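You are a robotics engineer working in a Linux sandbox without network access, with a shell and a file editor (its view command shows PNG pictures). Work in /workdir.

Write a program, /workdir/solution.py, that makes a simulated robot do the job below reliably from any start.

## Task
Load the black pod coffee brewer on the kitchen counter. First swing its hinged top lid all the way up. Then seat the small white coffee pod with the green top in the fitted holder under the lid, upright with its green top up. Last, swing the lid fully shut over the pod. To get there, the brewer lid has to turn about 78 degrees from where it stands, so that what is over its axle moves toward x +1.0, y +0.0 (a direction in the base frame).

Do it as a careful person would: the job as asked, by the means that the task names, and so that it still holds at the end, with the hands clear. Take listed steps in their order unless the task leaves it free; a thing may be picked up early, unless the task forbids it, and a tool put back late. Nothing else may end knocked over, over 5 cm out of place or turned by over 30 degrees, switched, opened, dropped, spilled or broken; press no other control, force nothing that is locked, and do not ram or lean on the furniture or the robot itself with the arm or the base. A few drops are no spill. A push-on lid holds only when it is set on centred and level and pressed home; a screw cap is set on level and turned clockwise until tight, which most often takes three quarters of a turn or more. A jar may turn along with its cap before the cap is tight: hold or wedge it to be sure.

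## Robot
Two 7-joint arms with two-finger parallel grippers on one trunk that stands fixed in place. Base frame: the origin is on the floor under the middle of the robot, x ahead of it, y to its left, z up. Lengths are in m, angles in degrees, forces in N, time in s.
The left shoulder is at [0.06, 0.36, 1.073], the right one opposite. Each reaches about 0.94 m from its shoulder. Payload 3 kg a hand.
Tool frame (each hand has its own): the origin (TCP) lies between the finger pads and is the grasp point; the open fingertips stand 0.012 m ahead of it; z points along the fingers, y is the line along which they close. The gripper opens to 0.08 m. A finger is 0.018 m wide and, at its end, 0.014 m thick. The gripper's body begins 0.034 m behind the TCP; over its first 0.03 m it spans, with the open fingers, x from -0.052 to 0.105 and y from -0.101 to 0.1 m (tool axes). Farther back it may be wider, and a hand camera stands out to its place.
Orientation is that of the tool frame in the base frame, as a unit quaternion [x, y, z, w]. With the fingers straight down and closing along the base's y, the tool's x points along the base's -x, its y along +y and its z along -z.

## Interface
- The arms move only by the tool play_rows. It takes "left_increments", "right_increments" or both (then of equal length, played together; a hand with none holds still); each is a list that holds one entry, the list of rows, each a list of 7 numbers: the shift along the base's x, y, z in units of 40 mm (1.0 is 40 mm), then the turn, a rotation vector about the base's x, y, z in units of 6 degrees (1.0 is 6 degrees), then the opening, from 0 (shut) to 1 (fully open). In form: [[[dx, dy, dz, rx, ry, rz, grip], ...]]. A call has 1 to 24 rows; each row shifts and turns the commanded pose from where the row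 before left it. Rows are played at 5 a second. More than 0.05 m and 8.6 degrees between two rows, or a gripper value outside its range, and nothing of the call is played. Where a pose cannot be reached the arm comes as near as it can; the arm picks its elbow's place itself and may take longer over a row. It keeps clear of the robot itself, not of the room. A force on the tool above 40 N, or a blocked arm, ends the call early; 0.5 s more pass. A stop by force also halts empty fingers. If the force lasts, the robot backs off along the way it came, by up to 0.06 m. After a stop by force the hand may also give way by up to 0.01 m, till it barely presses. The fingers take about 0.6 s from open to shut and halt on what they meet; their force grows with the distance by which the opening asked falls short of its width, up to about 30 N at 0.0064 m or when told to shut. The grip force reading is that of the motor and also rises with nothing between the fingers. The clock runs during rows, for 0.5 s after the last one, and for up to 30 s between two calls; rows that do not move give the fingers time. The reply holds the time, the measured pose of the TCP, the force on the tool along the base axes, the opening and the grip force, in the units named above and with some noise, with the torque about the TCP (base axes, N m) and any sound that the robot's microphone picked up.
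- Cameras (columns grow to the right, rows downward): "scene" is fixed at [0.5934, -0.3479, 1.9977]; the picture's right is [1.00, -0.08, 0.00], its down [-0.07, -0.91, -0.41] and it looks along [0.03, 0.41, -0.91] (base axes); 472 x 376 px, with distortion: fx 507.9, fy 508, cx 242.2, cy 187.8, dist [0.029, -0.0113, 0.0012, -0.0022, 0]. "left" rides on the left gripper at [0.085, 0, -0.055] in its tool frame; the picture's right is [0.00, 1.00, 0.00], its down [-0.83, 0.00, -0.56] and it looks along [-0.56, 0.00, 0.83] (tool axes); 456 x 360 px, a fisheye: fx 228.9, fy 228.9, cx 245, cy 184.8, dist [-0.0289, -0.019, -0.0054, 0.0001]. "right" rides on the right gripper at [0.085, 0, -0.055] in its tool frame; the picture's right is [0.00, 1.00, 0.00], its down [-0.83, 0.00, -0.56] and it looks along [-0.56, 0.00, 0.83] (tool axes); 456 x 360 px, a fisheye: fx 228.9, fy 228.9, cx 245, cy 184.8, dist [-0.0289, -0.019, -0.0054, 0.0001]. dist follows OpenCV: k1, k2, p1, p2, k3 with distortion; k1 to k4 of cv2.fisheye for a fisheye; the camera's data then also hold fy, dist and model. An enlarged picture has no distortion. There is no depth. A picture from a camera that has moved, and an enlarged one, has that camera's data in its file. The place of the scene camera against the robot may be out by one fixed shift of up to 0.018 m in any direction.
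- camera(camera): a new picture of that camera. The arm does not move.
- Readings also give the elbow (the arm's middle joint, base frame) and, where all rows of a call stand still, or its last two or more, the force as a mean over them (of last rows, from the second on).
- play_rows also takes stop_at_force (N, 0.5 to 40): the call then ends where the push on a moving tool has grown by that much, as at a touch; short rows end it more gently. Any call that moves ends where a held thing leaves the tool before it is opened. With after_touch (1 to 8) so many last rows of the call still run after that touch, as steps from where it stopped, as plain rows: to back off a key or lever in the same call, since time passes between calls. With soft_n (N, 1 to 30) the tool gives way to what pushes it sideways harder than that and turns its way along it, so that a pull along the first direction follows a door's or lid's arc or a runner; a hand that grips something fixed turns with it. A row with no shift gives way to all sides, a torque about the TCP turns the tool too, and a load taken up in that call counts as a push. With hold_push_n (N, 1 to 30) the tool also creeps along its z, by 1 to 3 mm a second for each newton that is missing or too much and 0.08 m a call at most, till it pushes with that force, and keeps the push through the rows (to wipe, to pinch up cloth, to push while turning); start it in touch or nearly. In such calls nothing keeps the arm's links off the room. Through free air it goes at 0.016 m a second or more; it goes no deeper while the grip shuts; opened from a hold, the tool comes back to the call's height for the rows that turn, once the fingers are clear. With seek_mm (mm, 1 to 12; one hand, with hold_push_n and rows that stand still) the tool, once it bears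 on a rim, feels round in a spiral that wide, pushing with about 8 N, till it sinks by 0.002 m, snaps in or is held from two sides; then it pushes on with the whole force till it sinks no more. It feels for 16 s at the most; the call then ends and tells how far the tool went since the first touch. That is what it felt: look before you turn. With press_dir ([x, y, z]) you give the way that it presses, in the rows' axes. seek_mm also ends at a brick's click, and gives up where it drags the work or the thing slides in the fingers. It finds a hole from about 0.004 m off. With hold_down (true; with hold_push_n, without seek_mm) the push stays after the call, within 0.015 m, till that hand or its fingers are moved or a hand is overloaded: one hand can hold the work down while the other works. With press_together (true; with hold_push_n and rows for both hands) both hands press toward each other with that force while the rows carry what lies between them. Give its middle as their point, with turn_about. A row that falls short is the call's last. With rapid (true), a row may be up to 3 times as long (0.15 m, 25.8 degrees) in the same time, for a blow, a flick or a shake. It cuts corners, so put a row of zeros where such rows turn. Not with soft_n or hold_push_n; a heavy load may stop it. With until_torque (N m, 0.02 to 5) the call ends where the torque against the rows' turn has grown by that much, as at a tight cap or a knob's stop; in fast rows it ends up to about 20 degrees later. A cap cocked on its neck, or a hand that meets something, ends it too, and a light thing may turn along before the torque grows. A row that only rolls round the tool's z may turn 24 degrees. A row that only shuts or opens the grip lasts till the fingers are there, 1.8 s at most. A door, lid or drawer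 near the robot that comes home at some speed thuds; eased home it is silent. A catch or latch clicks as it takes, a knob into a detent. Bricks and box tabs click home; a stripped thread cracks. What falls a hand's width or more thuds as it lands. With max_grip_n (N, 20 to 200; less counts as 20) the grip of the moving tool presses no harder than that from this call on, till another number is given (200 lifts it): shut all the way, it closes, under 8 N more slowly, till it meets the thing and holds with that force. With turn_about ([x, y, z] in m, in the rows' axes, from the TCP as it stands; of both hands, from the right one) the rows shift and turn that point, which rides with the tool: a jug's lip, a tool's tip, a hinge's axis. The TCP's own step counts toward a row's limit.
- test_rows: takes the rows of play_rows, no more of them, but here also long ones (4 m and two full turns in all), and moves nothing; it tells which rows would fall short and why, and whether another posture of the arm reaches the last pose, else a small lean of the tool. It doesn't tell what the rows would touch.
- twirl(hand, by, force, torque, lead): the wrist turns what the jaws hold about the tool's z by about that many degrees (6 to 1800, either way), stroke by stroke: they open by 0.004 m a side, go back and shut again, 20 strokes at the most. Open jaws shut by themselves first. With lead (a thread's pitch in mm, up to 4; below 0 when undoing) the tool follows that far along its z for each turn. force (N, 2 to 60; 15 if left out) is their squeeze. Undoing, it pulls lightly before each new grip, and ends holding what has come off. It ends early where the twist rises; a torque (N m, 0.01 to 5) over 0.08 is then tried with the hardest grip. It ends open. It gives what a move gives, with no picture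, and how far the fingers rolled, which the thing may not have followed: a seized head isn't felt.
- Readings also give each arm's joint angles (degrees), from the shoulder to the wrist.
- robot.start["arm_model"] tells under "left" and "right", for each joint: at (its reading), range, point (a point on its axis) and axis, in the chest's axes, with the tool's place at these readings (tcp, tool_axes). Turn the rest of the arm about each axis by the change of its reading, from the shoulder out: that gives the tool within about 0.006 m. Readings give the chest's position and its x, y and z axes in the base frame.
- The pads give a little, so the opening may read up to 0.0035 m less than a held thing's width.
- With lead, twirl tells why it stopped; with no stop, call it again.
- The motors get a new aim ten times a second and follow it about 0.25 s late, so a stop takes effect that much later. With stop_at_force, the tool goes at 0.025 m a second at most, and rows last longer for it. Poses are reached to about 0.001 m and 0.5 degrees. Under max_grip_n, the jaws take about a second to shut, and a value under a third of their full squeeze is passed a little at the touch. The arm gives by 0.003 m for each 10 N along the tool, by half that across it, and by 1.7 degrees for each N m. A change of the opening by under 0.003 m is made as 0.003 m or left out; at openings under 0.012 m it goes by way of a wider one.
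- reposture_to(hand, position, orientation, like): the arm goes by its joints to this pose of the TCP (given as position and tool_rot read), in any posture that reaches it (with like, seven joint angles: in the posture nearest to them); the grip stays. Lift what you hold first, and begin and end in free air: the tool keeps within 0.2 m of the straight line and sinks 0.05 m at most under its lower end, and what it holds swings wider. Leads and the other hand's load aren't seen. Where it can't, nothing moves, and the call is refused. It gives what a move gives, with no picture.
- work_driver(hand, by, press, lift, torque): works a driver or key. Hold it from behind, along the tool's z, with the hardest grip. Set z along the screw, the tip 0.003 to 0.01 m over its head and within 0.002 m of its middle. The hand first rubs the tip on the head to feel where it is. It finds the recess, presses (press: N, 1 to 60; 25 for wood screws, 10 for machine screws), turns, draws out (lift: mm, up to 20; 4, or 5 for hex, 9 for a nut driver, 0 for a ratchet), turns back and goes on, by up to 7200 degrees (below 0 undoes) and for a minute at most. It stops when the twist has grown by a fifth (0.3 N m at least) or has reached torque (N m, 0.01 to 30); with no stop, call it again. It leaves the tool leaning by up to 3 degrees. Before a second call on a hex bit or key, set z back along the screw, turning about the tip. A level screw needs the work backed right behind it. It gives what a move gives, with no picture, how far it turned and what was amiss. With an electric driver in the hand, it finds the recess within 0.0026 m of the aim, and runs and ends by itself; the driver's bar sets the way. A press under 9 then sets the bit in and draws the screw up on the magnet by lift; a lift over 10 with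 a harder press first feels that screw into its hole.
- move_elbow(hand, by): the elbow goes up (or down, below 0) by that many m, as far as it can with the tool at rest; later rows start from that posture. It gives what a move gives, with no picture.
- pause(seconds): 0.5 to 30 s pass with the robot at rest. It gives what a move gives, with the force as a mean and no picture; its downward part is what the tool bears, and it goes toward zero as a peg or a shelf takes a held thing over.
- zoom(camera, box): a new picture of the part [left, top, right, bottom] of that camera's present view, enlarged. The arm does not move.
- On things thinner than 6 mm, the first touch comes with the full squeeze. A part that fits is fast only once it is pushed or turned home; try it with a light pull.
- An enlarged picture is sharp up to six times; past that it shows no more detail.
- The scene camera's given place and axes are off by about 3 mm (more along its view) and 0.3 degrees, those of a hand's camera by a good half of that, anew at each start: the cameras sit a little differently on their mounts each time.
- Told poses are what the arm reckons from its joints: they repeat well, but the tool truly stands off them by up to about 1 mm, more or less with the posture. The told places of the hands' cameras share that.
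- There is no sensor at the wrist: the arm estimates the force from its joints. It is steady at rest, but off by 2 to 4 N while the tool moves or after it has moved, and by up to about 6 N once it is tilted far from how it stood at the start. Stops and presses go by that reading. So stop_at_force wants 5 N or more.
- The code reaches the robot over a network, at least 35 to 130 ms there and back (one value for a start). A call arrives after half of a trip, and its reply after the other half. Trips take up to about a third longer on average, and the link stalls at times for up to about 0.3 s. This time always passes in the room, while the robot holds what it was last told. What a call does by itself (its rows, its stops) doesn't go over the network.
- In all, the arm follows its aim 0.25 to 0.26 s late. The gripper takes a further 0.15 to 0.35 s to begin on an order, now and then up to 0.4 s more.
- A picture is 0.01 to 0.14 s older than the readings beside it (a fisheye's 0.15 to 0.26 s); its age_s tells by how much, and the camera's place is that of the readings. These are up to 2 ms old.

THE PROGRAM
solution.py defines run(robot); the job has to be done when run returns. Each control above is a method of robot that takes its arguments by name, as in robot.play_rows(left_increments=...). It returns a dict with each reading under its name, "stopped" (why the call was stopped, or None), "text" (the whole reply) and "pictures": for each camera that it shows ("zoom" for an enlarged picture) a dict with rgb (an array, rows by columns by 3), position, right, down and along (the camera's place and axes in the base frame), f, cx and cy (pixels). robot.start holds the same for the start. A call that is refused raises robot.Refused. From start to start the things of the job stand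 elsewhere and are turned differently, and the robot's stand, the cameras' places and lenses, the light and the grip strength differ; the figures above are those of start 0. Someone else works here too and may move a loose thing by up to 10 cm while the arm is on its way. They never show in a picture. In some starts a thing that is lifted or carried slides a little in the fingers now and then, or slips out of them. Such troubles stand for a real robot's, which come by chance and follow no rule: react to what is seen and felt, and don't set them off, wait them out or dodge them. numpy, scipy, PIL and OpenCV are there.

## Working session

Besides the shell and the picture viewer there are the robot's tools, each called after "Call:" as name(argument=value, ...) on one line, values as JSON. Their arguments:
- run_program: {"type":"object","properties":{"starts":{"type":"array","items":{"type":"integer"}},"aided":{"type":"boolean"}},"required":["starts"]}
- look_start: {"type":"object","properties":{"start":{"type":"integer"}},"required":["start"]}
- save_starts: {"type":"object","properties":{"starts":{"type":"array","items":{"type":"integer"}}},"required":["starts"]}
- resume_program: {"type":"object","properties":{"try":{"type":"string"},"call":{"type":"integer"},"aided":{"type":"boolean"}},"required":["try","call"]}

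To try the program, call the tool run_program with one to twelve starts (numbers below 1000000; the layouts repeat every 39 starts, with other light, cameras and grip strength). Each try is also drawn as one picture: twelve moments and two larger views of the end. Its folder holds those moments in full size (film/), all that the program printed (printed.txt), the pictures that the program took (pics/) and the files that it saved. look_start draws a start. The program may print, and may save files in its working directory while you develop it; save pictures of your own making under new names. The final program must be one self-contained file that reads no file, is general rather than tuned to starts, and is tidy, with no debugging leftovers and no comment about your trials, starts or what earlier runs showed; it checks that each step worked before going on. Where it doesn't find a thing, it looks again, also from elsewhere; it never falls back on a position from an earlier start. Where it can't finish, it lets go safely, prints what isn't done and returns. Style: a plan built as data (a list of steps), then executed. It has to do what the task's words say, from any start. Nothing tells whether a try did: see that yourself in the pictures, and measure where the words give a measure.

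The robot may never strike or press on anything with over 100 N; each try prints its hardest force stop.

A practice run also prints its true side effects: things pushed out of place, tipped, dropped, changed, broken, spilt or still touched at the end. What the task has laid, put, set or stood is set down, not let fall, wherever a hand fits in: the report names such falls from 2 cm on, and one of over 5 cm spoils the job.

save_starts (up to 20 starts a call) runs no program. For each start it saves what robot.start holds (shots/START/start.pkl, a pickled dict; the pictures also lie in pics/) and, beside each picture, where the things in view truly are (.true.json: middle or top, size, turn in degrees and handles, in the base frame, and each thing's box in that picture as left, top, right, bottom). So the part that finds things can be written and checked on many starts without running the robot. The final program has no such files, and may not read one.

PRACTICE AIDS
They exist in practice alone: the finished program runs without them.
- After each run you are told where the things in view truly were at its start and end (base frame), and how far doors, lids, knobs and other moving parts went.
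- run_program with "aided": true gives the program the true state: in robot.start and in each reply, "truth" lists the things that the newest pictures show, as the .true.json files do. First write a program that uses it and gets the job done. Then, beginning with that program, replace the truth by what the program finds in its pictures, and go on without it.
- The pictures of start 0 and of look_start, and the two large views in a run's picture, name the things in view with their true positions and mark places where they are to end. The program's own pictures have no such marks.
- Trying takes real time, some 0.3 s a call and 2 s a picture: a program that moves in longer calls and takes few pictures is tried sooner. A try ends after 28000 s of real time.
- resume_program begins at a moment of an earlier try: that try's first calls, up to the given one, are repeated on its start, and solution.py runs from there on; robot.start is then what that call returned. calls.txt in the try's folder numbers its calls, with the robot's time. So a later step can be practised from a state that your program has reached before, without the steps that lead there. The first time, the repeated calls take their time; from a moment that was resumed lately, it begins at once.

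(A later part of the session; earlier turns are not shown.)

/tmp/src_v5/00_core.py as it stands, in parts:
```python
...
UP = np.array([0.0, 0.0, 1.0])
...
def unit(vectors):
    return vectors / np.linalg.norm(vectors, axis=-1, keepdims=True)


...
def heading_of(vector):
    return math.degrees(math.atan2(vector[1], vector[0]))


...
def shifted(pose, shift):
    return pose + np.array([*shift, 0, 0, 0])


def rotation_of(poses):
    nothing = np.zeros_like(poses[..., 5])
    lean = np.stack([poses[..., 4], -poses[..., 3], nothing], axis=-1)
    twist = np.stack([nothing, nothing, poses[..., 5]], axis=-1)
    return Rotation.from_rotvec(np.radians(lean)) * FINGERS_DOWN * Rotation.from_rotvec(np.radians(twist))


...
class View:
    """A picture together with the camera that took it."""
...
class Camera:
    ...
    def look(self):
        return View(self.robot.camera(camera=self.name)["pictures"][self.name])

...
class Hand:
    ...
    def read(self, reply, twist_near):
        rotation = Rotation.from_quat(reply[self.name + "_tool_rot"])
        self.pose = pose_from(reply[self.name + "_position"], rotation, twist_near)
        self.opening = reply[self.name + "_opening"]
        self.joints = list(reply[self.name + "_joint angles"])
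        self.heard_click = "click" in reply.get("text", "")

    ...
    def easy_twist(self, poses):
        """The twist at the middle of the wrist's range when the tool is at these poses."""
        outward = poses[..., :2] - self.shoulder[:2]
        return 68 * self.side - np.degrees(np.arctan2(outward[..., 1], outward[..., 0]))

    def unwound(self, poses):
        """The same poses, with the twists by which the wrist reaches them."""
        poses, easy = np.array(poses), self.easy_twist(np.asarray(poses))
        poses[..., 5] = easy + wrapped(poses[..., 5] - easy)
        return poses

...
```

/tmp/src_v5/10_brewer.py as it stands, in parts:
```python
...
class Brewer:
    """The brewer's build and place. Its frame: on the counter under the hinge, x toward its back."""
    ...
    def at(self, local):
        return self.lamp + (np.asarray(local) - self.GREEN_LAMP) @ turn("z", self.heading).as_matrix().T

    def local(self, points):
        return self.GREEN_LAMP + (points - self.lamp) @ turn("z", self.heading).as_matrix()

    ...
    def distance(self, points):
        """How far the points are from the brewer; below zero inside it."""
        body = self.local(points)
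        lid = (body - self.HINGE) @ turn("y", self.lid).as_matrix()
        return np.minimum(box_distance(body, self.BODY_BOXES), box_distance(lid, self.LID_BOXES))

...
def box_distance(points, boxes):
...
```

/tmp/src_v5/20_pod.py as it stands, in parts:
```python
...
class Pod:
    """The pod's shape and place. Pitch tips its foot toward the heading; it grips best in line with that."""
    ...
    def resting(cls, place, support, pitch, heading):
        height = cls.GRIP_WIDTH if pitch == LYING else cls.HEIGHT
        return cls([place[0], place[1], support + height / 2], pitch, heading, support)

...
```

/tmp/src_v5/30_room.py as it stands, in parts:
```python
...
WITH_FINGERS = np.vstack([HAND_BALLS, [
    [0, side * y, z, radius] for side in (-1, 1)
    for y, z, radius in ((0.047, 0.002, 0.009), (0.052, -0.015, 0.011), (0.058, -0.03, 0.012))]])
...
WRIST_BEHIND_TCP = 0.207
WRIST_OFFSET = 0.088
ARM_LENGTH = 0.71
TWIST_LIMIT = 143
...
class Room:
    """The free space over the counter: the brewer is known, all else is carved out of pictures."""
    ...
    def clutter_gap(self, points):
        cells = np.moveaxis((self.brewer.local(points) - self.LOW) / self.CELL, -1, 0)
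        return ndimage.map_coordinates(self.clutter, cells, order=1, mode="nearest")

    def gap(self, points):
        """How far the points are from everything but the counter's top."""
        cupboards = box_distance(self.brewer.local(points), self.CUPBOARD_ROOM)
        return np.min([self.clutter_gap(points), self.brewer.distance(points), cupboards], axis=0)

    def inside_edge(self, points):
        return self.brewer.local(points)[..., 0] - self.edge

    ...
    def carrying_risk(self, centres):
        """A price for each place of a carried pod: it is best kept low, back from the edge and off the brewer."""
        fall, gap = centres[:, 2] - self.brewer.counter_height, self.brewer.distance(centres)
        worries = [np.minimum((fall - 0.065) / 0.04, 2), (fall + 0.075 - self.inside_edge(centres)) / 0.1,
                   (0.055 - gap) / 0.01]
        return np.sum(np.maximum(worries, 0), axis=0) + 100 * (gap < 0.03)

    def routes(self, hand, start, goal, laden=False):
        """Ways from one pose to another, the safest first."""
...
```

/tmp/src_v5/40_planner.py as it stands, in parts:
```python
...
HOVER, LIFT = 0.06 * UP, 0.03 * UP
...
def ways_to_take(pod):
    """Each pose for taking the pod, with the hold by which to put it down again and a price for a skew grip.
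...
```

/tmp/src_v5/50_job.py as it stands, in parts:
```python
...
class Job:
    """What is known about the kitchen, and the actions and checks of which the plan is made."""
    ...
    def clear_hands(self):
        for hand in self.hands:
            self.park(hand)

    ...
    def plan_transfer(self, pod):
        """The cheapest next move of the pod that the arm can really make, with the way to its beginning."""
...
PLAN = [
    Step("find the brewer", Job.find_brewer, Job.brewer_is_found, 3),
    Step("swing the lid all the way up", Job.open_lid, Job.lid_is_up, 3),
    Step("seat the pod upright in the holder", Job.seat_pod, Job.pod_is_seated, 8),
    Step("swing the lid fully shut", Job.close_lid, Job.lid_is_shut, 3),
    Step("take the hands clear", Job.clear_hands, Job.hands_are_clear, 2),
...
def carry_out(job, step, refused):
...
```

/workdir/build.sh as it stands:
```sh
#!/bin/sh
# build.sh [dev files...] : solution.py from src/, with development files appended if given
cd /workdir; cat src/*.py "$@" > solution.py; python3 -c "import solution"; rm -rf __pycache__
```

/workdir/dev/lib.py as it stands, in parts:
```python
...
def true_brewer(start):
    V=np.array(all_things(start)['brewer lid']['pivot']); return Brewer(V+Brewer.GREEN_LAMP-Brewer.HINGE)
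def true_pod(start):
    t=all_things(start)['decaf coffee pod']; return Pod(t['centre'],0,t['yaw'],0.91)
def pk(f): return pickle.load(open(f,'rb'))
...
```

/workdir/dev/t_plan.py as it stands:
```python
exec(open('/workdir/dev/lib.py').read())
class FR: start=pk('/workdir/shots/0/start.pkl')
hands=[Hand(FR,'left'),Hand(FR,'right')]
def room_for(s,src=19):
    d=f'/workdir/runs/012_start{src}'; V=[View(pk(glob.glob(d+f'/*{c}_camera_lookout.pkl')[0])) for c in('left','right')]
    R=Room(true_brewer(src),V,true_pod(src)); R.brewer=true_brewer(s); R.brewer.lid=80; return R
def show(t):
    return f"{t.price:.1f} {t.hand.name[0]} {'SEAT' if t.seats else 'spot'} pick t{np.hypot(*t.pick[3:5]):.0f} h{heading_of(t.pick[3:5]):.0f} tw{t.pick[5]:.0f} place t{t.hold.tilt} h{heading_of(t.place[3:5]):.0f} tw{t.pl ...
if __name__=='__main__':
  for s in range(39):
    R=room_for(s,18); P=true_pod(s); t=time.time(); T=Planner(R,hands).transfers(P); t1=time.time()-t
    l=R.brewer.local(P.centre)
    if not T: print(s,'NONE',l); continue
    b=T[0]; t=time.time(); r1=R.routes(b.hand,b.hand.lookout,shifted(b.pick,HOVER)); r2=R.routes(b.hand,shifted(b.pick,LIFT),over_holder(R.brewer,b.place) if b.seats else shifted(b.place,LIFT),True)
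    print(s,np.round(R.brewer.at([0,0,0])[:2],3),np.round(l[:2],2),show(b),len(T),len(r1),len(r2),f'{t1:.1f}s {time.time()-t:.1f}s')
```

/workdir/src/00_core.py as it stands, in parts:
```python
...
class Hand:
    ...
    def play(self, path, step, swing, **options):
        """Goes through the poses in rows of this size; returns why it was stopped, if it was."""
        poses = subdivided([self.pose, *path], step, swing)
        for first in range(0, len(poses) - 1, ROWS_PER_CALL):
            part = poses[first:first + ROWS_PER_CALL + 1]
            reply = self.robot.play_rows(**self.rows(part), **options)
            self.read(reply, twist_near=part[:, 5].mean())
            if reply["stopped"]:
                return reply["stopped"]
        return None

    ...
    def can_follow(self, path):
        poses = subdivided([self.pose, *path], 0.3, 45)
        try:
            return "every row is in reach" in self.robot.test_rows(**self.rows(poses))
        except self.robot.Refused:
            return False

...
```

Call:
run_program(starts=[79,80,82,83,84,86,87,89,90,91,93,94], aided=false)

```text
start 79: the program ran to its end; ended at 207 s after 126 calls; force stops 0; side effects: none; picture: runs/027_start79/film.png
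truly, at the start (base frame, m): brewer lid middle [0.735, -0.07, 1.173], turned to -0.0 degrees (shut 0.0, open 80.0); decaf coffee pod middle [0.614, 0.188, 0.932], turned 91.0 degrees
truly, at the end (base frame, m): brewer lid middle [0.736, -0.07, 1.173], turned to -0.0 degrees (shut 0.0, open 80.0); decaf coffee pod middle [0.739, -0.064, 1.132], turned 68.0 degrees; brew button middle [0.676, -0.11, 1.132], slid to -0.0 (shut 0.0, open 0.003); cup size dial middle [0.673, -0.028, 1.132], turned to 60.0 degrees (shut 0.0, open 120.0)
truly, parts that move: brewer lid turns from 0 (shut) to 80 (open) degrees: -0 at the start, -0 to 80 on the way, -0 at the end; brew button slides from 0 (shut) to 3 (open) mm: -0 at the start, -0 to -0 on the way, -0 at the end; cup size dial turns from 0 (shut) to 120 (open) degrees: 60 at the start, 60 to 60 on the way, 60 at the end; dishwasher start button slides from 0 (shut) to 3 (open) mm: -0 at the start, -0 to -0 on the way, -0 at the end; dishwasher dial turns from 0 (shut) to 120 (open) degrees: 0 at the start, 0 to 0 on the way, 0 at the end; bug lamp switch turns from 0 (shut) to 40 (open) degrees: -0 at the start, -0 to -0 on the way, -0 at the end; radio tuning knob turns from 0 (shut) to 240 (open) degrees: 40 at the start, 40 to 40 on the way, 40 at the end; dishwasher door turns from 0 (shut) to 90 (open) degrees: 0 at the start, 0 to 0 on the way, 0 at the end
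seat the pod upright in the holder: the left hand did not arrive (stopped in row 6 (left hand): the held thing left the tool; the commanded pose is now the measured one)
Done: the pod is seated and the lid is shut.

start 80: the program ran to its end; ended at 167 s after 104 calls; force stops 0; side effects: none; picture: runs/027_start80/film.png
truly, at the start (base frame, m): brewer lid middle [0.835, -0.12, 1.173], turned to -0.0 degrees (shut 0.0, open 80.0); decaf coffee pod middle [0.799, 0.038, 0.932], turned 158.0 degrees
truly, at the end (base frame, m): brewer lid middle [0.836, -0.12, 1.173], turned to -0.0 degrees (shut 0.0, open 80.0); decaf coffee pod middle [0.832, -0.121, 1.132], turned 180.0 degrees; brew button middle [0.776, -0.16, 1.132], slid to -0.0 (shut 0.0, open 0.003)
truly, parts that move: brewer lid turns from 0 (shut) to 80 (open) degrees: -0 at the start, -0 to 80 on the way, -0 at the end; brew button slides from 0 (shut) to 3 (open) mm: -0 at the start, -0 to -0 on the way, -0 at the end; cup size dial turns from 0 (shut) to 120 (open) degrees: 60 at the start, 60 to 60 on the way, 60 at the end; dishwasher start button slides from 0 (shut) to 3 (open) mm: -0 at the start, -0 to -0 on the way, -0 at the end; dishwasher dial turns from 0 (shut) to 120 (open) degrees: 0 at the start, 0 to 0 on the way, 0 at the end; bug lamp switch turns from 0 (shut) to 40 (open) degrees: -0 at the start, -0 to -0 on the way, -0 at the end; bug lamp tray slides from 0 (shut) to 60 (open) mm: 0 at the start, 0 to 0 on the way, 0 at the end; dishwasher door turns from 0 (shut) to 90 (open) degrees: 0 at the start, 0 to 0 on the way, 0 at the end
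Done: the pod is seated and the lid is shut.

start 82: the program ran to its end; ended at 122 s after 78 calls; force stops 0; side effects: none; picture: runs/027_start82/film.png
truly, at the start (base frame, m): brewer lid middle [0.735, -0.12, 1.173], turned to -0.0 degrees (shut 0.0, open 80.0); decaf coffee pod middle [0.69, 0.062, 0.932], turned 21.0 degrees; brew button middle [0.676, -0.16, 1.132], slid to -0.0 (shut 0.0, open 0.003); cup size dial middle [0.672, -0.078, 1.132], turned to 60.0 degrees (shut 0.0, open 120.0)
truly, at the end (base frame, m): brewer lid middle [0.736, -0.12, 1.173], turned to -0.0 degrees (shut 0.0, open 80.0); decaf coffee pod middle [0.732, -0.116, 1.132], turned 113.0 degrees; brew button middle [0.676, -0.16, 1.132], slid to -0.0 (shut 0.0, open 0.003); cup size dial middle [0.673, -0.078, 1.132], turned to 60.0 degrees (shut 0.0, open 120.0)
truly, parts that move: brewer lid turns from 0 (shut) to 80 (open) degrees: -0 at the start, -0 to 80 on the way, -0 at the end; brew button slides from 0 (shut) to 3 (open) mm: -0 at the start, -0 to -0 on the way, -0 at the end; cup size dial turns from 0 (shut) to 120 (open) degrees: 60 at the start, 60 to 60 on the way, 60 at the end; dishwasher start button slides from 0 (shut) to 3 (open) mm: -0 at the start, -0 to -0 on the way, -0 at the end; dishwasher dial turns from 0 (shut) to 120 (open) degrees: 0 at the start, 0 to 0 on the way, 0 at the end; bug lamp switch turns from 0 (shut) to 40 (open) degrees: -0 at the start, -0 to -0 on the way, -0 at the end; radio tuning knob turns from 0 (shut) to 240 (open) degrees: 40 at the start, 40 to 40 on the way, 40 at the end; bug lamp tray slides from 0 (shut) to 60 (open) mm: 0 at the start, 0 to 0 on the way, 0 at the end
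Done: the pod is seated and the lid is shut.

start 83: the program ran to its end; ended at 162 s after 98 calls; force stops 0; side effects: none; picture: runs/027_start83/film.png
truly, at the start (base frame, m): brewer lid middle [0.785, -0.17, 1.173], turned to -0.0 degrees (shut 0.0, open 80.0); decaf coffee pod middle [0.708, 0.05, 0.932], turned -106.0 degrees; brew button middle [0.726, -0.21, 1.132], slid to -0.0 (shut 0.0, open 0.003)
truly, at the end (base frame, m): brewer lid middle [0.785, -0.17, 1.173], turned to -0.0 degrees (shut 0.0, open 80.0); decaf coffee pod middle [0.785, -0.17, 1.132], turned 180.0 degrees; brew button middle [0.726, -0.21, 1.132], slid to -0.0 (shut 0.0, open 0.003); cup size dial middle [0.722, -0.128, 1.132], turned to 60.0 degrees (shut 0.0, open 120.0)
truly, parts that move: brewer lid turns from 0 (shut) to 80 (open) degrees: -0 at the start, -0 to 80 on the way, -0 at the end; brew button slides from 0 (shut) to 3 (open) mm: -0 at the start, -0 to -0 on the way, -0 at the end; cup size dial turns from 0 (shut) to 120 (open) degrees: 60 at the start, 60 to 60 on the way, 60 at the end; dishwasher start button slides from 0 (shut) to 3 (open) mm: -0 at the start, -0 to -0 on the way, -0 at the end; dishwasher dial turns from 0 (shut) to 120 (open) degrees: 0 at the start, 0 to 0 on the way, 0 at the end; bug lamp switch turns from 0 (shut) to 40 (open) degrees: -0 at the start, -0 to -0 on the way, -0 at the end; bug lamp tray slides from 0 (shut) to 60 (open) mm: 0 at the start, 0 to 0 on the way, 0 at the end; radio tuning knob turns from 0 (shut) to 240 (open) degrees: 40 at the start, 40 to 40 on the way, 40 at the end
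seat the pod upright in the holder: the pod is no longer where it was seen
Done: the pod is seated and the lid is shut.

start 84: the program ran to its end; ended at 118 s after 75 calls; force stops 0; side effects: none; picture: runs/027_start84/film.png
truly, at the start (base frame, m): brewer lid middle [0.785, -0.07, 1.173], turned to -0.0 degrees (shut 0.0, open 80.0); decaf coffee pod middle [0.768, 0.264, 0.932], turned 6.0 degrees; brew button middle [0.726, -0.11, 1.132], slid to -0.0 (shut 0.0, open 0.003)
truly, at the end (base frame, m): brewer lid middle [0.785, -0.07, 1.173], turned to -0.0 degrees (shut 0.0, open 80.0); decaf coffee pod middle [0.785, -0.067, 1.132], turned 0.0 degrees; brew button middle [0.726, -0.11, 1.132], slid to -0.0 (shut 0.0, open 0.003); cup size dial middle [0.723, -0.028, 1.132], turned to 60.0 degrees (shut 0.0, open 120.0)
truly, parts that move: brewer lid turns from 0 (shut) to 80 (open) degrees: -0 at the start, -0 to 80 on the way, -0 at the end; brew button slides from 0 (shut) to 3 (open) mm: -0 at the start, -0 to -0 on the way, -0 at the end; cup size dial turns from 0 (shut) to 120 (open) degrees: 60 at the start, 60 to 60 on the way, 60 at the end; dishwasher start button slides from 0 (shut) to 3 (open) mm: -0 at the start, -0 to -0 on the way, -0 at the end; dishwasher dial turns from 0 (shut) to 120 (open) degrees: 0 at the start, 0 to 0 on the way, 0 at the end; bug lamp switch turns from 0 (shut) to 40 (open) degrees: -0 at the start, -0 to -0 on the way, -0 at the end; radio tuning knob turns from 0 (shut) to 240 (open) degrees: 40 at the start, 40 to 40 on the way, 40 at the end; bug lamp tray slides from 0 (shut) to 60 (open) mm: 0 at the start, 0 to 0 on the way, 0 at the end
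Done: the pod is seated and the lid is shut.

start 86: the program ran to its end; ended at 324 s after 331 calls; force stops 0; side effects: none; picture: runs/027_start86/film.png
truly, at the start (base frame, m): brewer lid middle [0.785, -0.12, 1.173], turned to -0.0 degrees (shut 0.0, open 80.0); decaf coffee pod middle [0.673, 0.032, 0.932], turned -101.0 degrees
truly, at the end (base frame, m): brewer lid middle [0.836, -0.12, 1.231], turned to 80.0 degrees (shut 0.0, open 80.0); decaf coffee pod middle [0.695, -0.037, 0.932], turned -97.0 degrees; pod holder top [0.785, -0.12, 1.11], turned -90.0 degrees; brew button middle [0.726, -0.16, 1.132], slid to -0.0 (shut 0.0, open 0.003); cup size dial middle [0.722, -0.078, 1.132], turned to 60.0 degrees (shut 0.0, open 120.0)
truly, parts that move: brewer lid turns from 0 (shut) to 80 (open) degrees: -0 at the start, -0 to 80 on the way, 80 at the end; brew button slides from 0 (shut) to 3 (open) mm: -0 at the start, -0 to -0 on the way, -0 at the end; cup size dial turns from 0 (shut) to 120 (open) degrees: 60 at the start, 60 to 60 on the way, 60 at the end; dishwasher start button slides from 0 (shut) to 3 (open) mm: -0 at the start, -0 to -0 on the way, -0 at the end; dishwasher dial turns from 0 (shut) to 120 (open) degrees: 0 at the start, 0 to 0 on the way, 0 at the end; bug lamp switch turns from 0 (shut) to 40 (open) degrees: -0 at the start, -0 to -0 on the way, -0 at the end; radio power button slides from 0 (shut) to 3 (open) mm: -0 at the start, -0 to -0 on the way, -0 at the end; radio tuning knob turns from 0 (shut) to 240 (open) degrees: 40 at the start, 40 to 40 on the way, 40 at the end
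seat the pod upright in the holder: no hand can take the pod where it is
seat the pod upright in the holder: no hand can take the pod where it is
seat the pod upright in the holder: no hand can take the pod where it is
seat the pod upright in the holder: no hand can take the pod where it is
seat the pod upright in the holder: no hand can take the pod where it is
seat the pod upright in the holder: the pod is no longer where it was seen
seat the pod upright in the holder: no hand can take the pod where it is
seat the pod upright in the holder: no hand can take the pod where it is
Not done: seat the pod upright in the holder; swing the lid fully shut

start 87: the program ran to its end; ended at 312 s after 217 calls; force stops 0; side effects: coffee pod tipped; coffee pod on the floor; picture: runs/027_start87/film.png
truly, at the start (base frame, m): brewer lid middle [0.835, -0.12, 1.173], turned to -0.0 degrees (shut 0.0, open 80.0); decaf coffee pod middle [0.834, 0.279, 0.932], turned 70.0 degrees
truly, at the end (base frame, m): brewer lid middle [0.886, -0.12, 1.231], turned to 80.0 degrees (shut 0.0, open 80.0); decaf coffee pod middle [0.252, 0.52, 0.015], turned 171.0 degrees; pod holder top [0.835, -0.12, 1.11], turned -90.0 degrees; brew button middle [0.776, -0.16, 1.132], slid to -0.0 (shut 0.0, open 0.003)
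truly, parts that move: brewer lid turns from 0 (shut) to 80 (open) degrees: -0 at the start, -0 to 80 on the way, 80 at the end; brew button slides from 0 (shut) to 3 (open) mm: -0 at the start, -0 to -0 on the way, -0 at the end; cup size dial turns from 0 (shut) to 120 (open) degrees: 60 at the start, 60 to 60 on the way, 60 at the end; dishwasher start button slides from 0 (shut) to 3 (open) mm: -0 at the start, -0 to -0 on the way, -0 at the end; dishwasher dial turns from 0 (shut) to 120 (open) degrees: 0 at the start, 0 to 0 on the way, 0 at the end; bug lamp switch turns from 0 (shut) to 40 (open) degrees: -0 at the start, -0 to -0 on the way, -0 at the end; radio tuning knob turns from 0 (shut) to 240 (open) degrees: 40 at the start, 40 to 40 on the way, 40 at the end; radio power button slides from 0 (shut) to 3 (open) mm: -0 at the start, -0 to -0 on the way, -0 at the end
seat the pod upright in the holder: the left hand did not arrive (stopped in row 8 (left hand): the held thing left the tool; the commanded pose is now the measured one)
seat the pod upright in the holder: the right hand did not arrive (stopped in row 4 (right hand): the held thing left the tool; the commanded pose is now the measured one)
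seat the pod upright in the holder: the right hand did not arrive (stopped in row 5 (right hand): the held thing left the tool; the commanded pose is now the measured one)
seat the pod upright in the holder: no hand can take the pod where it is
seat the pod upright in the holder: no hand can take the pod where it is
seat the pod upright in the holder: no hand can take the pod where it is
seat the pod upright in the holder: no hand can take the pod where it is
seat the pod upright in the holder: no hand can take the pod where it is
Not done: seat the pod upright in the holder; swing the lid fully shut

start 89: the program ran to its end; ended at 226 s after 126 calls; force stops 0; side effects: none; picture: runs/027_start89/film.png
truly, at the start (base frame, m): brewer lid middle [0.785, -0.12, 1.173], turned to -0.0 degrees (shut 0.0, open 80.0); decaf coffee pod middle [0.727, 0.155, 0.932], turned -20.0 degrees; brew button middle [0.726, -0.16, 1.132], slid to -0.0 (shut 0.0, open 0.003)
truly, at the end (base frame, m): brewer lid middle [0.785, -0.12, 1.173], turned to -0.0 degrees (shut 0.0, open 80.0); decaf coffee pod middle [0.776, -0.122, 1.132], turned 171.0 degrees; brew button middle [0.726, -0.16, 1.132], slid to -0.0 (shut 0.0, open 0.003); cup size dial middle [0.722, -0.078, 1.132], turned to 60.0 degrees (shut 0.0, open 120.0)
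truly, parts that move: brewer lid turns from 0 (shut) to 80 (open) degrees: -0 at the start, -0 to 80 on the way, -0 at the end; brew button slides from 0 (shut) to 3 (open) mm: -0 at the start, -0 to -0 on the way, -0 at the end; cup size dial turns from 0 (shut) to 120 (open) degrees: 60 at the start, 60 to 60 on the way, 60 at the end; dishwasher start button slides from 0 (shut) to 3 (open) mm: -0 at the start, -0 to -0 on the way, -0 at the end; dishwasher dial turns from 0 (shut) to 120 (open) degrees: 0 at the start, 0 to 0 on the way, 0 at the end; bug lamp switch turns from 0 (shut) to 40 (open) degrees: -0 at the start, -0 to -0 on the way, -0 at the end; radio tuning knob turns from 0 (shut) to 240 (open) degrees: 40 at the start, 40 to 40 on the way, 40 at the end; bug lamp tray slides from 0 (shut) to 60 (open) mm: 0 at the start, 0 to 0 on the way, 0 at the end
seat the pod upright in the holder: the right hand did not arrive (stopped in row 9 (right hand): the held thing left the tool; the commanded pose is now the measured one)
Done: the pod is seated and the lid is shut.

start 90: the program ran to its end; ended at 132 s after 114 calls; force stops 0; side effects: none; picture: runs/027_start90/film.png
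truly, at the start (base frame, m): brewer lid middle [0.735, -0.12, 1.173], turned to -0.0 degrees (shut 0.0, open 80.0); decaf coffee pod middle [0.741, 0.101, 0.932], turned 177.0 degrees; cup size dial middle [0.672, -0.078, 1.132], turned to 60.0 degrees (shut 0.0, open 120.0)
truly, at the end (base frame, m): brewer lid middle [0.734, -0.12, 1.173], turned to -0.0 degrees (shut 0.0, open 80.0); decaf coffee pod middle [0.726, -0.114, 1.132], turned -173.0 degrees; brew button middle [0.675, -0.16, 1.132], slid to -0.0 (shut 0.0, open 0.003); cup size dial middle [0.671, -0.078, 1.132], turned to 60.0 degrees (shut 0.0, open 120.0)
truly, parts that move: brewer lid turns from 0 (shut) to 80 (open) degrees: -0 at the start, -0 to 80 on the way, -0 at the end; cup size dial turns from 0 (shut) to 120 (open) degrees: 60 at the start, 60 to 60 on the way, 60 at the end; brew button slides from 0 (shut) to 3 (open) mm: -0 at the start, -0 to -0 on the way, -0 at the end; dishwasher start button slides from 0 (shut) to 3 (open) mm: -0 at the start, -0 to -0 on the way, -0 at the end; dishwasher dial turns from 0 (shut) to 120 (open) degrees: 0 at the start, 0 to 0 on the way, 0 at the end; bug lamp switch turns from 0 (shut) to 40 (open) degrees: -0 at the start, -0 to -0 on the way, -0 at the end; bug lamp tray slides from 0 (shut) to 60 (open) mm: 0 at the start, 0 to 0 on the way, 0 at the end; radio tuning knob turns from 0 (shut) to 240 (open) degrees: 40 at the start, 40 to 40 on the way, 40 at the end
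Done: the pod is seated and the lid is shut.

start 91: the program ran to its end; ended at 165 s after 100 calls; force stops 0; side effects: none; picture: runs/027_start91/film.png
truly, at the start (base frame, m): brewer lid middle [0.785, -0.12, 1.173], turned to -0.0 degrees (shut 0.0, open 80.0); decaf coffee pod middle [0.787, 0.029, 0.932], turned -43.0 degrees
truly, at the end (base frame, m): brewer lid middle [0.786, -0.12, 1.173], turned to -0.0 degrees (shut 0.0, open 80.0); decaf coffee pod middle [0.785, -0.122, 1.132], turned -91.0 degrees; brew button middle [0.726, -0.16, 1.132], slid to -0.0 (shut 0.0, open 0.003); cup size dial middle [0.723, -0.078, 1.132], turned to 60.0 degrees (shut 0.0, open 120.0)
truly, parts that move: brewer lid turns from 0 (shut) to 80 (open) degrees: -0 at the start, -0 to 80 on the way, -0 at the end; brew button slides from 0 (shut) to 3 (open) mm: -0 at the start, -0 to -0 on the way, -0 at the end; cup size dial turns from 0 (shut) to 120 (open) degrees: 60 at the start, 60 to 60 on the way, 60 at the end; dishwasher start button slides from 0 (shut) to 3 (open) mm: -0 at the start, -0 to -0 on the way, -0 at the end; dishwasher dial turns from 0 (shut) to 120 (open) degrees: 0 at the start, 0 to 0 on the way, 0 at the end; bug lamp switch turns from 0 (shut) to 40 (open) degrees: -0 at the start, -0 to -0 on the way, -0 at the end; radio tuning knob turns from 0 (shut) to 240 (open) degrees: 40 at the start, 40 to 40 on the way, 40 at the end; bug lamp tray slides from 0 (shut) to 60 (open) mm: 0 at the start, 0 to 0 on the way, 0 at the end
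Done: the pod is seated and the lid is shut.

start 93: the program ran to its end; ended at 114 s after 73 calls; force stops 0; side effects: none; picture: runs/027_start93/film.png
truly, at the start (base frame, m): brewer lid middle [0.785, -0.17, 1.173], turned to -0.0 degrees (shut 0.0, open 80.0); decaf coffee pod middle [0.797, 0.02, 0.932], turned -170.0 degrees; brew button middle [0.726, -0.21, 1.132], slid to -0.0 (shut 0.0, open 0.003); cup size dial middle [0.722, -0.128, 1.132], turned to 60.0 degrees (shut 0.0, open 120.0)
truly, at the end (base frame, m): brewer lid middle [0.786, -0.17, 1.173], turned to -0.0 degrees (shut 0.0, open 80.0); decaf coffee pod middle [0.785, -0.172, 1.132], turned 179.0 degrees; brew button middle [0.726, -0.21, 1.132], slid to -0.0 (shut 0.0, open 0.003); cup size dial middle [0.723, -0.128, 1.132], turned to 60.0 degrees (shut 0.0, open 120.0)
truly, parts that move: brewer lid turns from 0 (shut) to 80 (open) degrees: -0 at the start, -0 to 80 on the way, -0 at the end; brew button slides from 0 (shut) to 3 (open) mm: -0 at the start, -0 to -0 on the way, -0 at the end; cup size dial turns from 0 (shut) to 120 (open) degrees: 60 at the start, 60 to 60 on the way, 60 at the end; dishwasher start button slides from 0 (shut) to 3 (open) mm: -0 at the start, -0 to -0 on the way, -0 at the end; dishwasher dial turns from 0 (shut) to 120 (open) degrees: 0 at the start, 0 to 0 on the way, 0 at the end; bug lamp switch turns from 0 (shut) to 40 (open) degrees: -0 at the start, -0 to -0 on the way, -0 at the end; bug lamp tray slides from 0 (shut) to 60 (open) mm: 0 at the start, 0 to 0 on the way, 0 at the end; radio tuning knob turns from 0 (shut) to 240 (open) degrees: 40 at the start, 40 to 40 on the way, 40 at the end
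Done: the pod is seated and the lid is shut.

start 94: the program ran to its end; ended at 238 s after 135 calls; force stops 0; side effects: none; picture: runs/027_start94/film.png
truly, at the start (base frame, m): brewer lid middle [0.785, -0.12, 1.173], turned to -0.0 degrees (shut 0.0, open 80.0); decaf coffee pod middle [0.685, 0.104, 0.932], turned 56.0 degrees; brew button middle [0.726, -0.16, 1.132], slid to -0.0 (shut 0.0, open 0.003); cup size dial middle [0.722, -0.078, 1.132], turned to 60.0 degrees (shut 0.0, open 120.0)
truly, at the end (base frame, m): brewer lid middle [0.785, -0.12, 1.173], turned to -0.0 degrees (shut 0.0, open 80.0); decaf coffee pod middle [0.78, -0.117, 1.132], turned -155.0 degrees; brew button middle [0.726, -0.16, 1.132], slid to -0.0 (shut 0.0, open 0.003); cup size dial middle [0.722, -0.078, 1.132], turned to 60.0 degrees (shut 0.0, open 120.0)
truly, parts that move: brewer lid turns from 0 (shut) to 80 (open) degrees: -0 at the start, -0 to 80 on the way, -0 at the end; brew button slides from 0 (shut) to 3 (open) mm: -0 at the start, -0 to -0 on the way, -0 at the end; cup size dial turns from 0 (shut) to 120 (open) degrees: 60 at the start, 60 to 60 on the way, 60 at the end; dishwasher start button slides from 0 (shut) to 3 (open) mm: -0 at the start, -0 to -0 on the way, -0 at the end; dishwasher dial turns from 0 (shut) to 120 (open) degrees: 0 at the start, 0 to 0 on the way, 0 at the end; bug lamp switch turns from 0 (shut) to 40 (open) degrees: -0 at the start, -0 to -0 on the way, -0 at the end; dishwasher door turns from 0 (shut) to 90 (open) degrees: 0 at the start, 0 to 0 on the way, 0 at the end
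seat the pod upright in the holder: the right hand did not arrive (stopped in row 11 (right hand): the held thing left the tool; the commanded pose is now the measured one)
seat the pod upright in the holder: the right hand did not arrive (stopped in row 4 (right hand): the held thing left the tool; the commanded pose is now the measured one)
Done: the pod is seated and the lid is shut.
```

```bash
cd /workdir && awk '{print $4}' runs/027_start86/calls.txt | uniq -c | awk '{printf "%s*%s ", $2, $1}' | sed 's/play_rows/P/g; s/test_rows/T/g; s/camera/C/g; s/zoom/Z/g'; echo; ls runs/027_start86/pics | grep png | head -40 | tr '\n' ' '
```

```text
P*2 Z*2 C*2 T*1 P*1 Z*1 T*1 P*1 Z*1 C*1 P*13 C*1 T*1 P*1 C*2 Z*1 T*3 P*1 Z*1 T*3 P*1 Z*1 T*63 P*2 T*1 P*1 T*1 P*1 Z*2 T*1 P*1 C*2 Z*7 C*1 Z*1 T*31 P*1 Z*2 T*1 P*1 C*2 Z*7 C*1 Z*2 T*1 P*1 C*1 T*1 P*1 C*1 P*2 T*1 P*1 reposture_to*1 T*1 P*1 Z*2 T*1 P*1 C*2 Z*7 C*1 Z*2 T*1 P*1 Z*2 T*1 P*1 C*2 Z*8 C*1 Z*1 T*31 P*1 Z*2 T*1 P*1 C*2 Z*6 C*1 Z*2 T*1 P*1 C*1 T*3 P*1 Z*1 P*2 T*1 P*2 T*1 P*1 Z*2 T*1 P*1 C*2 Z*7 C*1 Z*1 T*1 P*1 Z*2 T*1 P*1 C*2 Z*7 C*1 Z*2 T*1 P*1 C*1 P*2 T*1 P*1 T*1 P*1 Z*2 P*2 T*1 P*1 
000_left.png 000_right.png 000_scene.png 003_zoom.png 004_zoom.png 005_left.png 006_right.png 010_zoom.png 014_zoom.png 015_right.png 033_right.png 037_left.png 038_right.png 039_zoom.png 045_zoom.png 051_zoom.png 127_zoom.png 128_zoom.png 131_left.png 132_right.png 133_zoom.png 134_zoom.png 135_zoom.png 136_zoom.png 138_zoom.png 139_zoom.png 140_zoom.png 141_scene.png 142_zoom.png 179_zoom.png 180_zoom.png 183_left.png 184_right.png 185_zoom.png 186_zoom.png 188_zoom.png 189_zoom.png 190_zoom.png 191_zoom.png 192_zoom.png 
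```

View /workdir/runs/027_start86/film.png

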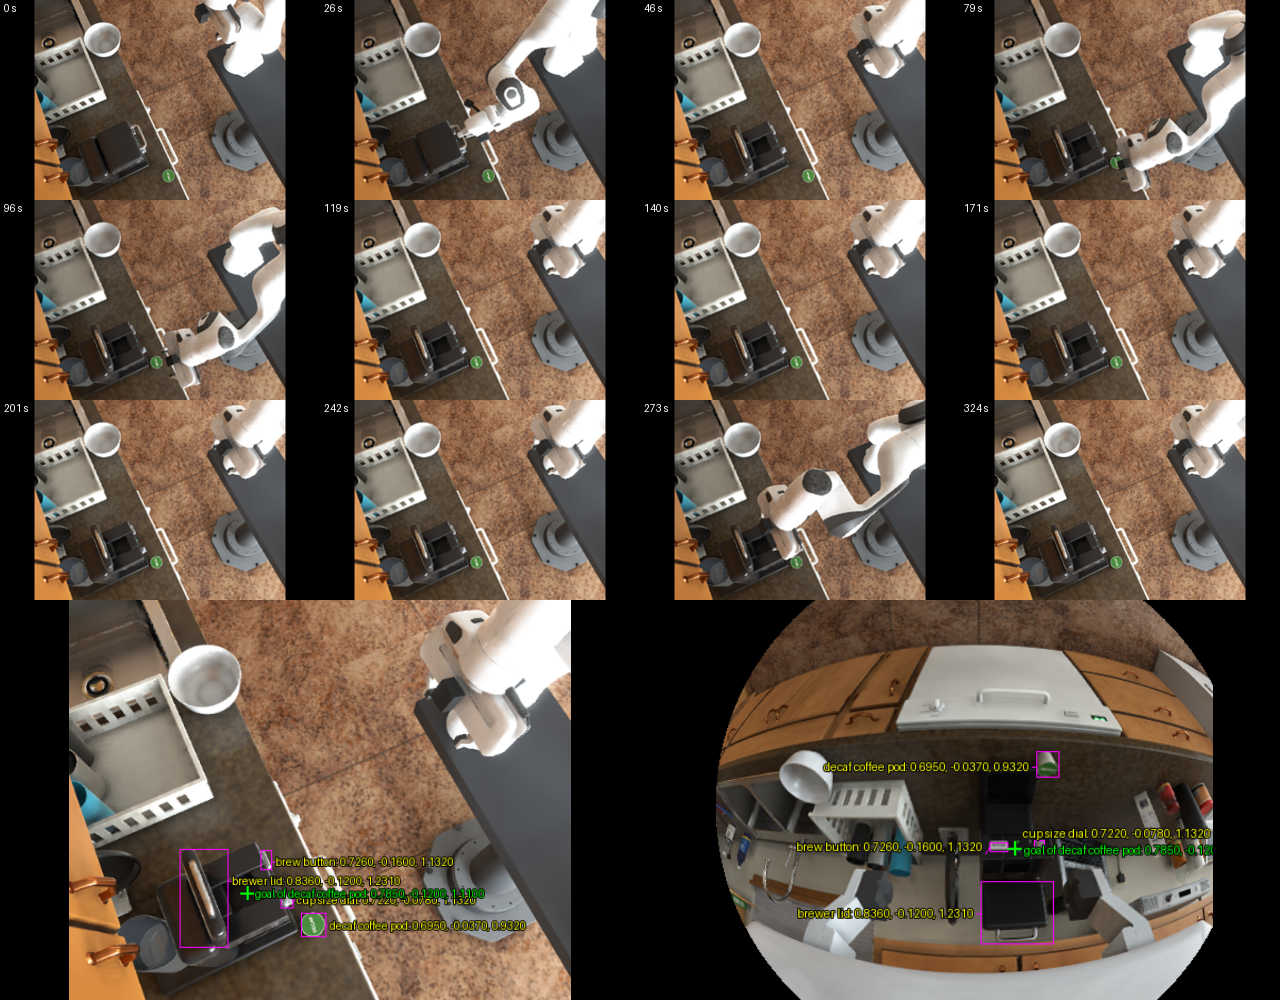

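```bash
cd /workdir && nproc && cat > dev/t_sweep.py <<'EOF'
import os; os.environ['OMP_NUM_THREADS']=os.environ['OPENBLAS_NUM_THREADS']='1'
exec(open('/workdir/dev/t_plan.py').read().split("if __name__")[0]); cv2.setNumThreads(1)
import multiprocessing as mp
def views(d):
    F=sorted(glob.glob(f'/workdir/runs/{d}/*_camera.pkl')); return [View(pk(f)) for f in F[2:4]]
class J(Job):
    def __init__(s,room): s.room,s.brewer,s.hands,s.tried_transfers,s.false_pods=room,room.brewer,hands,[],[]
    def way(s,hand,start,goal,laden=False,before=(),after=()):
        r=s.room.routes(hand,start,goal,laden); s.why='L' if laden else 'A'; return r[0] if r else None
for h in hands: h.pose=h.lookout
def setup(d):
    global B,R
    s=int(d.split('start')[1]); B=true_brewer(s); B.lid=80; R=Room(B,views(d),true_pod(s))
def one(a):
    x,y,pitch,head=a; p=B.at([x,y,0]); on_tray=-0.125<x<-0.02 and abs(y)<0.07
    P=Pod.resting(p,B.counter_height+0.027*on_tray,pitch,head)
    if R.inside_edge(p)<0.005: return ' '
    if R.clutter_gap(P.centre[None])[0]<0.025 or not on_tray and B.distance(P.centre)<0.015: return '#'
    j=J(R); j.why='N'
    try: t=j.plan_transfer(P); return 's' if t.seats else '.'
    except Trouble: return j.why
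if __name__=='__main__':
    d,pitch,head=sys.argv[1],int(sys.argv[2]),int(sys.argv[3]); setup(d)
    xs=[-0.2,-0.175,-0.152,-0.12,-0.08,-0.04,0,0.05,0.1]; ys=[-0.16,-0.125,-0.097,-0.05,0,0.05,0.083,0.097,0.11,0.13,0.16,0.2,0.26,0.32,0.38,0.44,0.5]
    with mp.Pool() as pool: r=pool.map(one,[(x,y,pitch,head) for x in xs for y in ys],1)
    print(d,pitch,head,'hinge',B.at([0,0,0])[:2],'y:',ys)
    for i,x in enumerate(xs): print('%6.3f'%x,' '.join(r[i*len(ys):(i+1)*len(ys)]))
EOF
time python3 dev/t_sweep.py 026_start23 0 -7
```

```text
2
026_start23 0 -7 hinge [ 0.845 -0.12 ] y: [-0.16, -0.125, -0.097, -0.05, 0, 0.05, 0.083, 0.097, 0.11, 0.13, 0.16, 0.2, 0.26, 0.32, 0.38, 0.44, 0.5]
-0.200 s s s s s s s s s s s s s s s s .
-0.175 s s s s s s s s s s s s s s s . .
-0.152 s s s s s s s s s s s s s s s . .
-0.120 s s s N N N # s s . s s s s s . .
-0.080 s s s N N N # . . . s s s s . . #
-0.040 . s s N N N # . . . . s s . . . #
 0.000 . . L # # # # L . . . s . . . # #
 0.050 N s N # # # # N N . . . . . . # #
 0.100 N N N # # # # N N N N . . . N N #
real	5m28.622s
user	10m43.630s
sys	0m0.396s
```

```bash
cd /workdir && python3 - <<'EOF'
def sub(path, old, new):
    s=open(path).read(); assert s.count(old)==1,(path,old); open(path,'w').write(s.replace(old,new))
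sub('src/30_room.py','''        """A price for each place of a carried pod: it is best kept low, back from the edge and off the brewer."""
''','''        """A price for each place on a carried pod's way: it is best kept low, back from the edge and off the brewer."""
''')
sub('src/30_room.py','''        return np.sum(np.maximum(worries, 0), axis=0) + 100 * (gap < 0.03)
''','''        least_gap = np.minimum(gap[0] - 0.004 + 0.2 * np.linalg.norm(centres - centres[0], axis=1), 0.03)
        return np.sum(np.maximum(worries, 0), axis=0) + 100 * (gap < least_gap)
''')
EOF
cat > dev/t_why.py <<'EOF'
exec(open('/workdir/dev/t_sweep.py').read().split("if __name__=='__main__':\n    d,")[0])
setup('026_start23')
for a in [(-0.15,0.083,0,-7),(-0.148,0.08,0,-7),(-0.14,0.09,0,-7),(0,0.097,0,-7),(0,-0.097,0,-7)]: print(a,one(a))
def why(hand,pose):
    poses=np.array([shifted(pose,s*HOVER) for s in (0,.5,1)]); M=rotation_of(poses).as_matrix(); f=M[:,:,2]
    wrist=poses[:,:3]-WRIST_BEHIND_TCP*f; inward=hand.shoulder-wrist; al=np.sum(inward*f,1); ac=np.linalg.norm(inward-al[:,None]*f,axis=1)
    fore=wrist[:,None]+np.array([[0.09],[0.18]])*unit(inward+0.1*UP)[:,None]
    balls=np.hstack([poses[:,None,:3]+WITH_FINGERS[:,:3]@M.transpose(0,2,1),fore]); r=np.array([*WITH_FINGERS[:,3],.062,.062])
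    return np.array([(B.distance(balls)-r).min(),(R.clutter_gap(balls)-r).min(),(box_distance(B.local(balls),R.CUPBOARD_ROOM)-r).min(),ARM_LENGTH-np.hypot(al,ac-WRIST_OFFSET).max(),(TWIST_LIMIT-abs(pose[5]-hand.easy_twist(pose)))/1000])*1000
for x,y in [(0.05,0.11),(0.05,0.097),(0.1,0.16),(0.1,0.13),(0.1,0.38),(-0.08,0.03)]:
    P=Pod.resting(B.at([x,y,0]),B.counter_height+0.027*(y<0.05),0,-7); out=[]
    for h in hands:
        for pose,hold,_ in ways_to_take(P):
            pose=h.unwound(pose); w=why(h,pose); out.append((w.min(),h.name,hold.tilt,round(heading_of(pose[3:5])),hold.roll,w.round()))
    print(x,y,'brewer clutter cupboard reach twist'); [print('  ',*o[1:]) for o in sorted(out,key=lambda o:-o[0])[:3]]
EOF
python3 dev/t_why.py
```

```text
(-0.15, 0.083, 0, -7) s
(-0.148, 0.08, 0, -7) #
(-0.14, 0.09, 0, -7) #
(0, 0.097, 0, -7) .
(0, -0.097, 0, -7) s
0.05 0.11 brewer clutter cupboard reach twist
   left 60 -61 0 [  4.  75.  83.   1. 112.]
   left 60 -61 180 [ 4. 75. 83.  1. -6.]
   left 40 -43 0 [-7. 90. 60. -7. 94.]
0.05 0.097 brewer clutter cupboard reach twist
   left 60 -61 180 [-9. 77. 83. -3. -5.]
   left 60 -61 0 [ -9.  77.  83.  -3. 111.]
   left 50 -61 0 [ -9.  75.  53. -13. 111.]
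0.1 0.16 brewer clutter cupboard reach twist
   left 60 -16 0 [ -6.  84. 109. -10.  71.]
   left 60 -16 180 [ -6.  79.  85. -10.  35.]
   left 60 -25 180 [  3.  76.  85. -10.  26.]
0.1 0.13 brewer clutter cupboard reach twist
   left 60 -34 180 [-17.  70.  85. -21.  19.]
   left 60 -34 0 [-17.  70.  96. -21.  87.]
   left 60 -43 0 [ -4.  58.  83. -24.  96.]
0.1 0.38 brewer clutter cupboard reach twist
   left 60 29 0 [156.   1. 100.  26.  39.]
   left 60 29 180 [156.   1.  85.  26.  67.]
   left 40 29 0 [174.  -0.  34.   0.  39.]
-0.08 0.03 brewer clutter cupboard reach twist
   left 50 -43 0 [-16. 235. 145.  89.  85.]
   left 50 -34 0 [-16. 246. 158.  91.  76.]
   left 50 -25 0 [-16. 244. 169.  90.  67.]
```

```bash
cd /workdir && sed -n 30,43p runs/027_start86/calls.txt | tr '\n' ';'; grep -n reposture runs/027_start86/calls.txt; cat > dev/from_seat.py <<'EOF'
def run(robot):
    job = Job(robot); job.clear_hands()
    job.brewer = Brewer([0.7305, -0.1205, 1.1205], 0.0, 80.0); job.lid_hand = job.hands[1]; job.bar_felt = job.lid_at_stop = True
    job.room = Room(job.brewer, [hand.camera.look() for hand in job.hands])
    for step in PLAN[2:]:
        print(step.name, carry_out(job, step, robot.Refused))
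EOF
./build.sh dev/from_seat.py; sed -n 104,116p runs/027_start86/calls.txt | tr '\n' ';'
```

```text
30 46.4 s camera;31 46.5 s camera;32 46.6 s zoom;33 54.4 s test_rows;34 54.8 s test_rows;35 55.2 s test_rows;36 58.8 s play_rows;37 58.9 s zoom;38 65.8 s test_rows;39 66.2 s test_rows;40 66.4 s test_rows;41 67.6 s play_rows;42 67.7 s zoom;43 73.6 s test_rows;185:185 177.4 s reposture_to
104 91.8 s test_rows;105 91.8 s test_rows;106 93.0 s play_rows;107 95.6 s play_rows;108 96.0 s test_rows;109 99.4 s play_rows;110 99.8 s test_rows;111 102.8 s play_rows;112 102.9 s zoom;113 103.0 s zoom;114 103.4 s test_rows;115 106.4 s play_rows;116 106.5 s camera;
```

Call:
resume_program(try="027_start86", call=115, aided=false)

```text
start 86: the program crashed; ended at 106 s after 0 calls; force stops 0; side effects: none; picture: runs/028_start86/film.png
truly, at the start (base frame, m): brewer lid middle [0.785, -0.12, 1.173], turned to -0.0 degrees (shut 0.0, open 80.0); decaf coffee pod middle [0.673, 0.032, 0.932], turned -101.0 degrees
truly, at the end (base frame, m): brewer lid middle [0.836, -0.12, 1.231], turned to 80.0 degrees (shut 0.0, open 80.0); decaf coffee pod middle [0.695, -0.037, 0.932], turned -97.0 degrees; pod holder top [0.785, -0.12, 1.11], turned -90.0 degrees; brew button middle [0.726, -0.16, 1.132], slid to -0.0 (shut 0.0, open 0.003); cup size dial middle [0.722, -0.078, 1.132], turned to 60.0 degrees (shut 0.0, open 120.0)
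truly, parts that move: brewer lid turns from 0 (shut) to 80 (open) degrees: -0 at the start, -0 to 80 on the way, 80 at the end; brew button slides from 0 (shut) to 3 (open) mm: -0 at the start, -0 to -0 on the way, -0 at the end; cup size dial turns from 0 (shut) to 120 (open) degrees: 60 at the start, 60 to 60 on the way, 60 at the end; dishwasher start button slides from 0 (shut) to 3 (open) mm: -0 at the start, -0 to -0 on the way, -0 at the end; dishwasher dial turns from 0 (shut) to 120 (open) degrees: 0 at the start, 0 to 0 on the way, 0 at the end
Traceback (most recent call last):
  File "solution.py", line 1255, in run
    job = Job(robot); job.clear_hands()
  File "solution.py", line 822, in __init__
    self.hands = [Hand(robot, "left"), Hand(robot, "right")]
                  ~~~~^^^^^^^^^^^^^^^
  File "solution.py", line 198, in __init__
    self.camera = Camera(robot, name, self)
                  ~~~~~~^^^^^^^^^^^^^^^^^^^
  File "solution.py", line 157, in __init__
    self.model = View(robot.start["pictures"][name])
                      ~~~~~~~~~~~~~~~~~~~~~~~^^^^^^
KeyError: 'left'
```

```bash
cd /workdir && sed -i 's/^    job = Job(robot); job.clear_hands()/    robot.start["pictures"] = {c: robot.camera(camera=c)["pictures"][c] for c in ("left", "right", "scene")}\n    job = Job(robot); job.clear_hands()/' dev/from_seat.py && ./build.sh dev/from_seat.py
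```

```text
(no output)
```

Call:
resume_program(try="027_start86", call=115, aided=false)

```text
start 86: the program ran to its end; ended at 176 s after 49 calls; force stops 0; side effects: none; picture: runs/029_start86/film.png
truly, at the start (base frame, m): brewer lid middle [0.785, -0.12, 1.173], turned to -0.0 degrees (shut 0.0, open 80.0); decaf coffee pod middle [0.673, 0.032, 0.932], turned -101.0 degrees
truly, at the end (base frame, m): brewer lid middle [0.783, -0.121, 1.173], turned to -0.0 degrees (shut 0.0, open 80.0); decaf coffee pod middle [0.776, -0.122, 1.132], turned -90.0 degrees; brew button middle [0.724, -0.161, 1.132], slid to -0.0 (shut 0.0, open 0.003); cup size dial middle [0.72, -0.079, 1.132], turned to 60.0 degrees (shut 0.0, open 120.0)
truly, parts that move: brewer lid turns from 0 (shut) to 80 (open) degrees: -0 at the start, -0 to 80 on the way, -0 at the end; brew button slides from 0 (shut) to 3 (open) mm: -0 at the start, -0 to -0 on the way, -0 at the end; cup size dial turns from 0 (shut) to 120 (open) degrees: 60 at the start, 60 to 60 on the way, 60 at the end; dishwasher start button slides from 0 (shut) to 3 (open) mm: -0 at the start, -0 to -0 on the way, -0 at the end; dishwasher dial turns from 0 (shut) to 120 (open) degrees: 0 at the start, 0 to 0 on the way, 0 at the end; dishwasher door turns from 0 (shut) to 90 (open) degrees: 0 at the start, 0 to 0 on the way, 0 at the end; bug lamp switch turns from 0 (shut) to 40 (open) degrees: -0 at the start, -0 to -0 on the way, -0 at the end
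seat the pod upright in the holder True
swing the lid fully shut True
take the hands clear True
```

```bash
cd /workdir && ./build.sh && cat > dev/t_sweep2.py <<'EOF'
exec(open('/workdir/dev/t_sweep.py').read().split("if __name__=='__main__':\n    d,")[0])
if __name__=='__main__':
    setup(sys.argv[1]); pos=[(-0.2,0.0),(-0.16,0),(-0.16,0.09),(-0.1,0.105),(-0.04,0.105),(-0.04,0.13),(0.02,0.11),(0.02,0.15),(0.02,0.25),(-0.05,0.38),(-0.2,0.45),(-0.1,-0.11)]; H=list(range(0,360,45))
    with mp.Pool() as pool: r=pool.map(one,[(x,y,90,h) for x,y in pos for h in H],1)
    print('hinge',B.at([0,0,0])[:2],H)
    for i,p in enumerate(pos): print(' '.join(r[i*len(H):(i+1)*len(H)]),p)
EOF
time python3 dev/t_sweep2.py 026_start23
```

```text
hinge [ 0.845 -0.12 ] [0, 45, 90, 135, 180, 225, 270, 315]
s s . . . . . s (-0.2, 0.0)
s N . N . N . N (-0.16, 0)
s . . . . . . s (-0.16, 0.09)
. N . N . N . s (-0.1, 0.105)
N N N N N N N N (-0.04, 0.105)
N . N . N . N s (-0.04, 0.13)
N N N N N N N s (0.02, 0.11)
s . N . N . N s (0.02, 0.15)
s . . . . . . . (0.02, 0.25)
s s . . . . . . (-0.05, 0.38)
s s . . . . . . (-0.2, 0.45)
. N . N . N . N (-0.1, -0.11)
real	1m30.989s
user	2m58.367s
sys	0m0.234s
```

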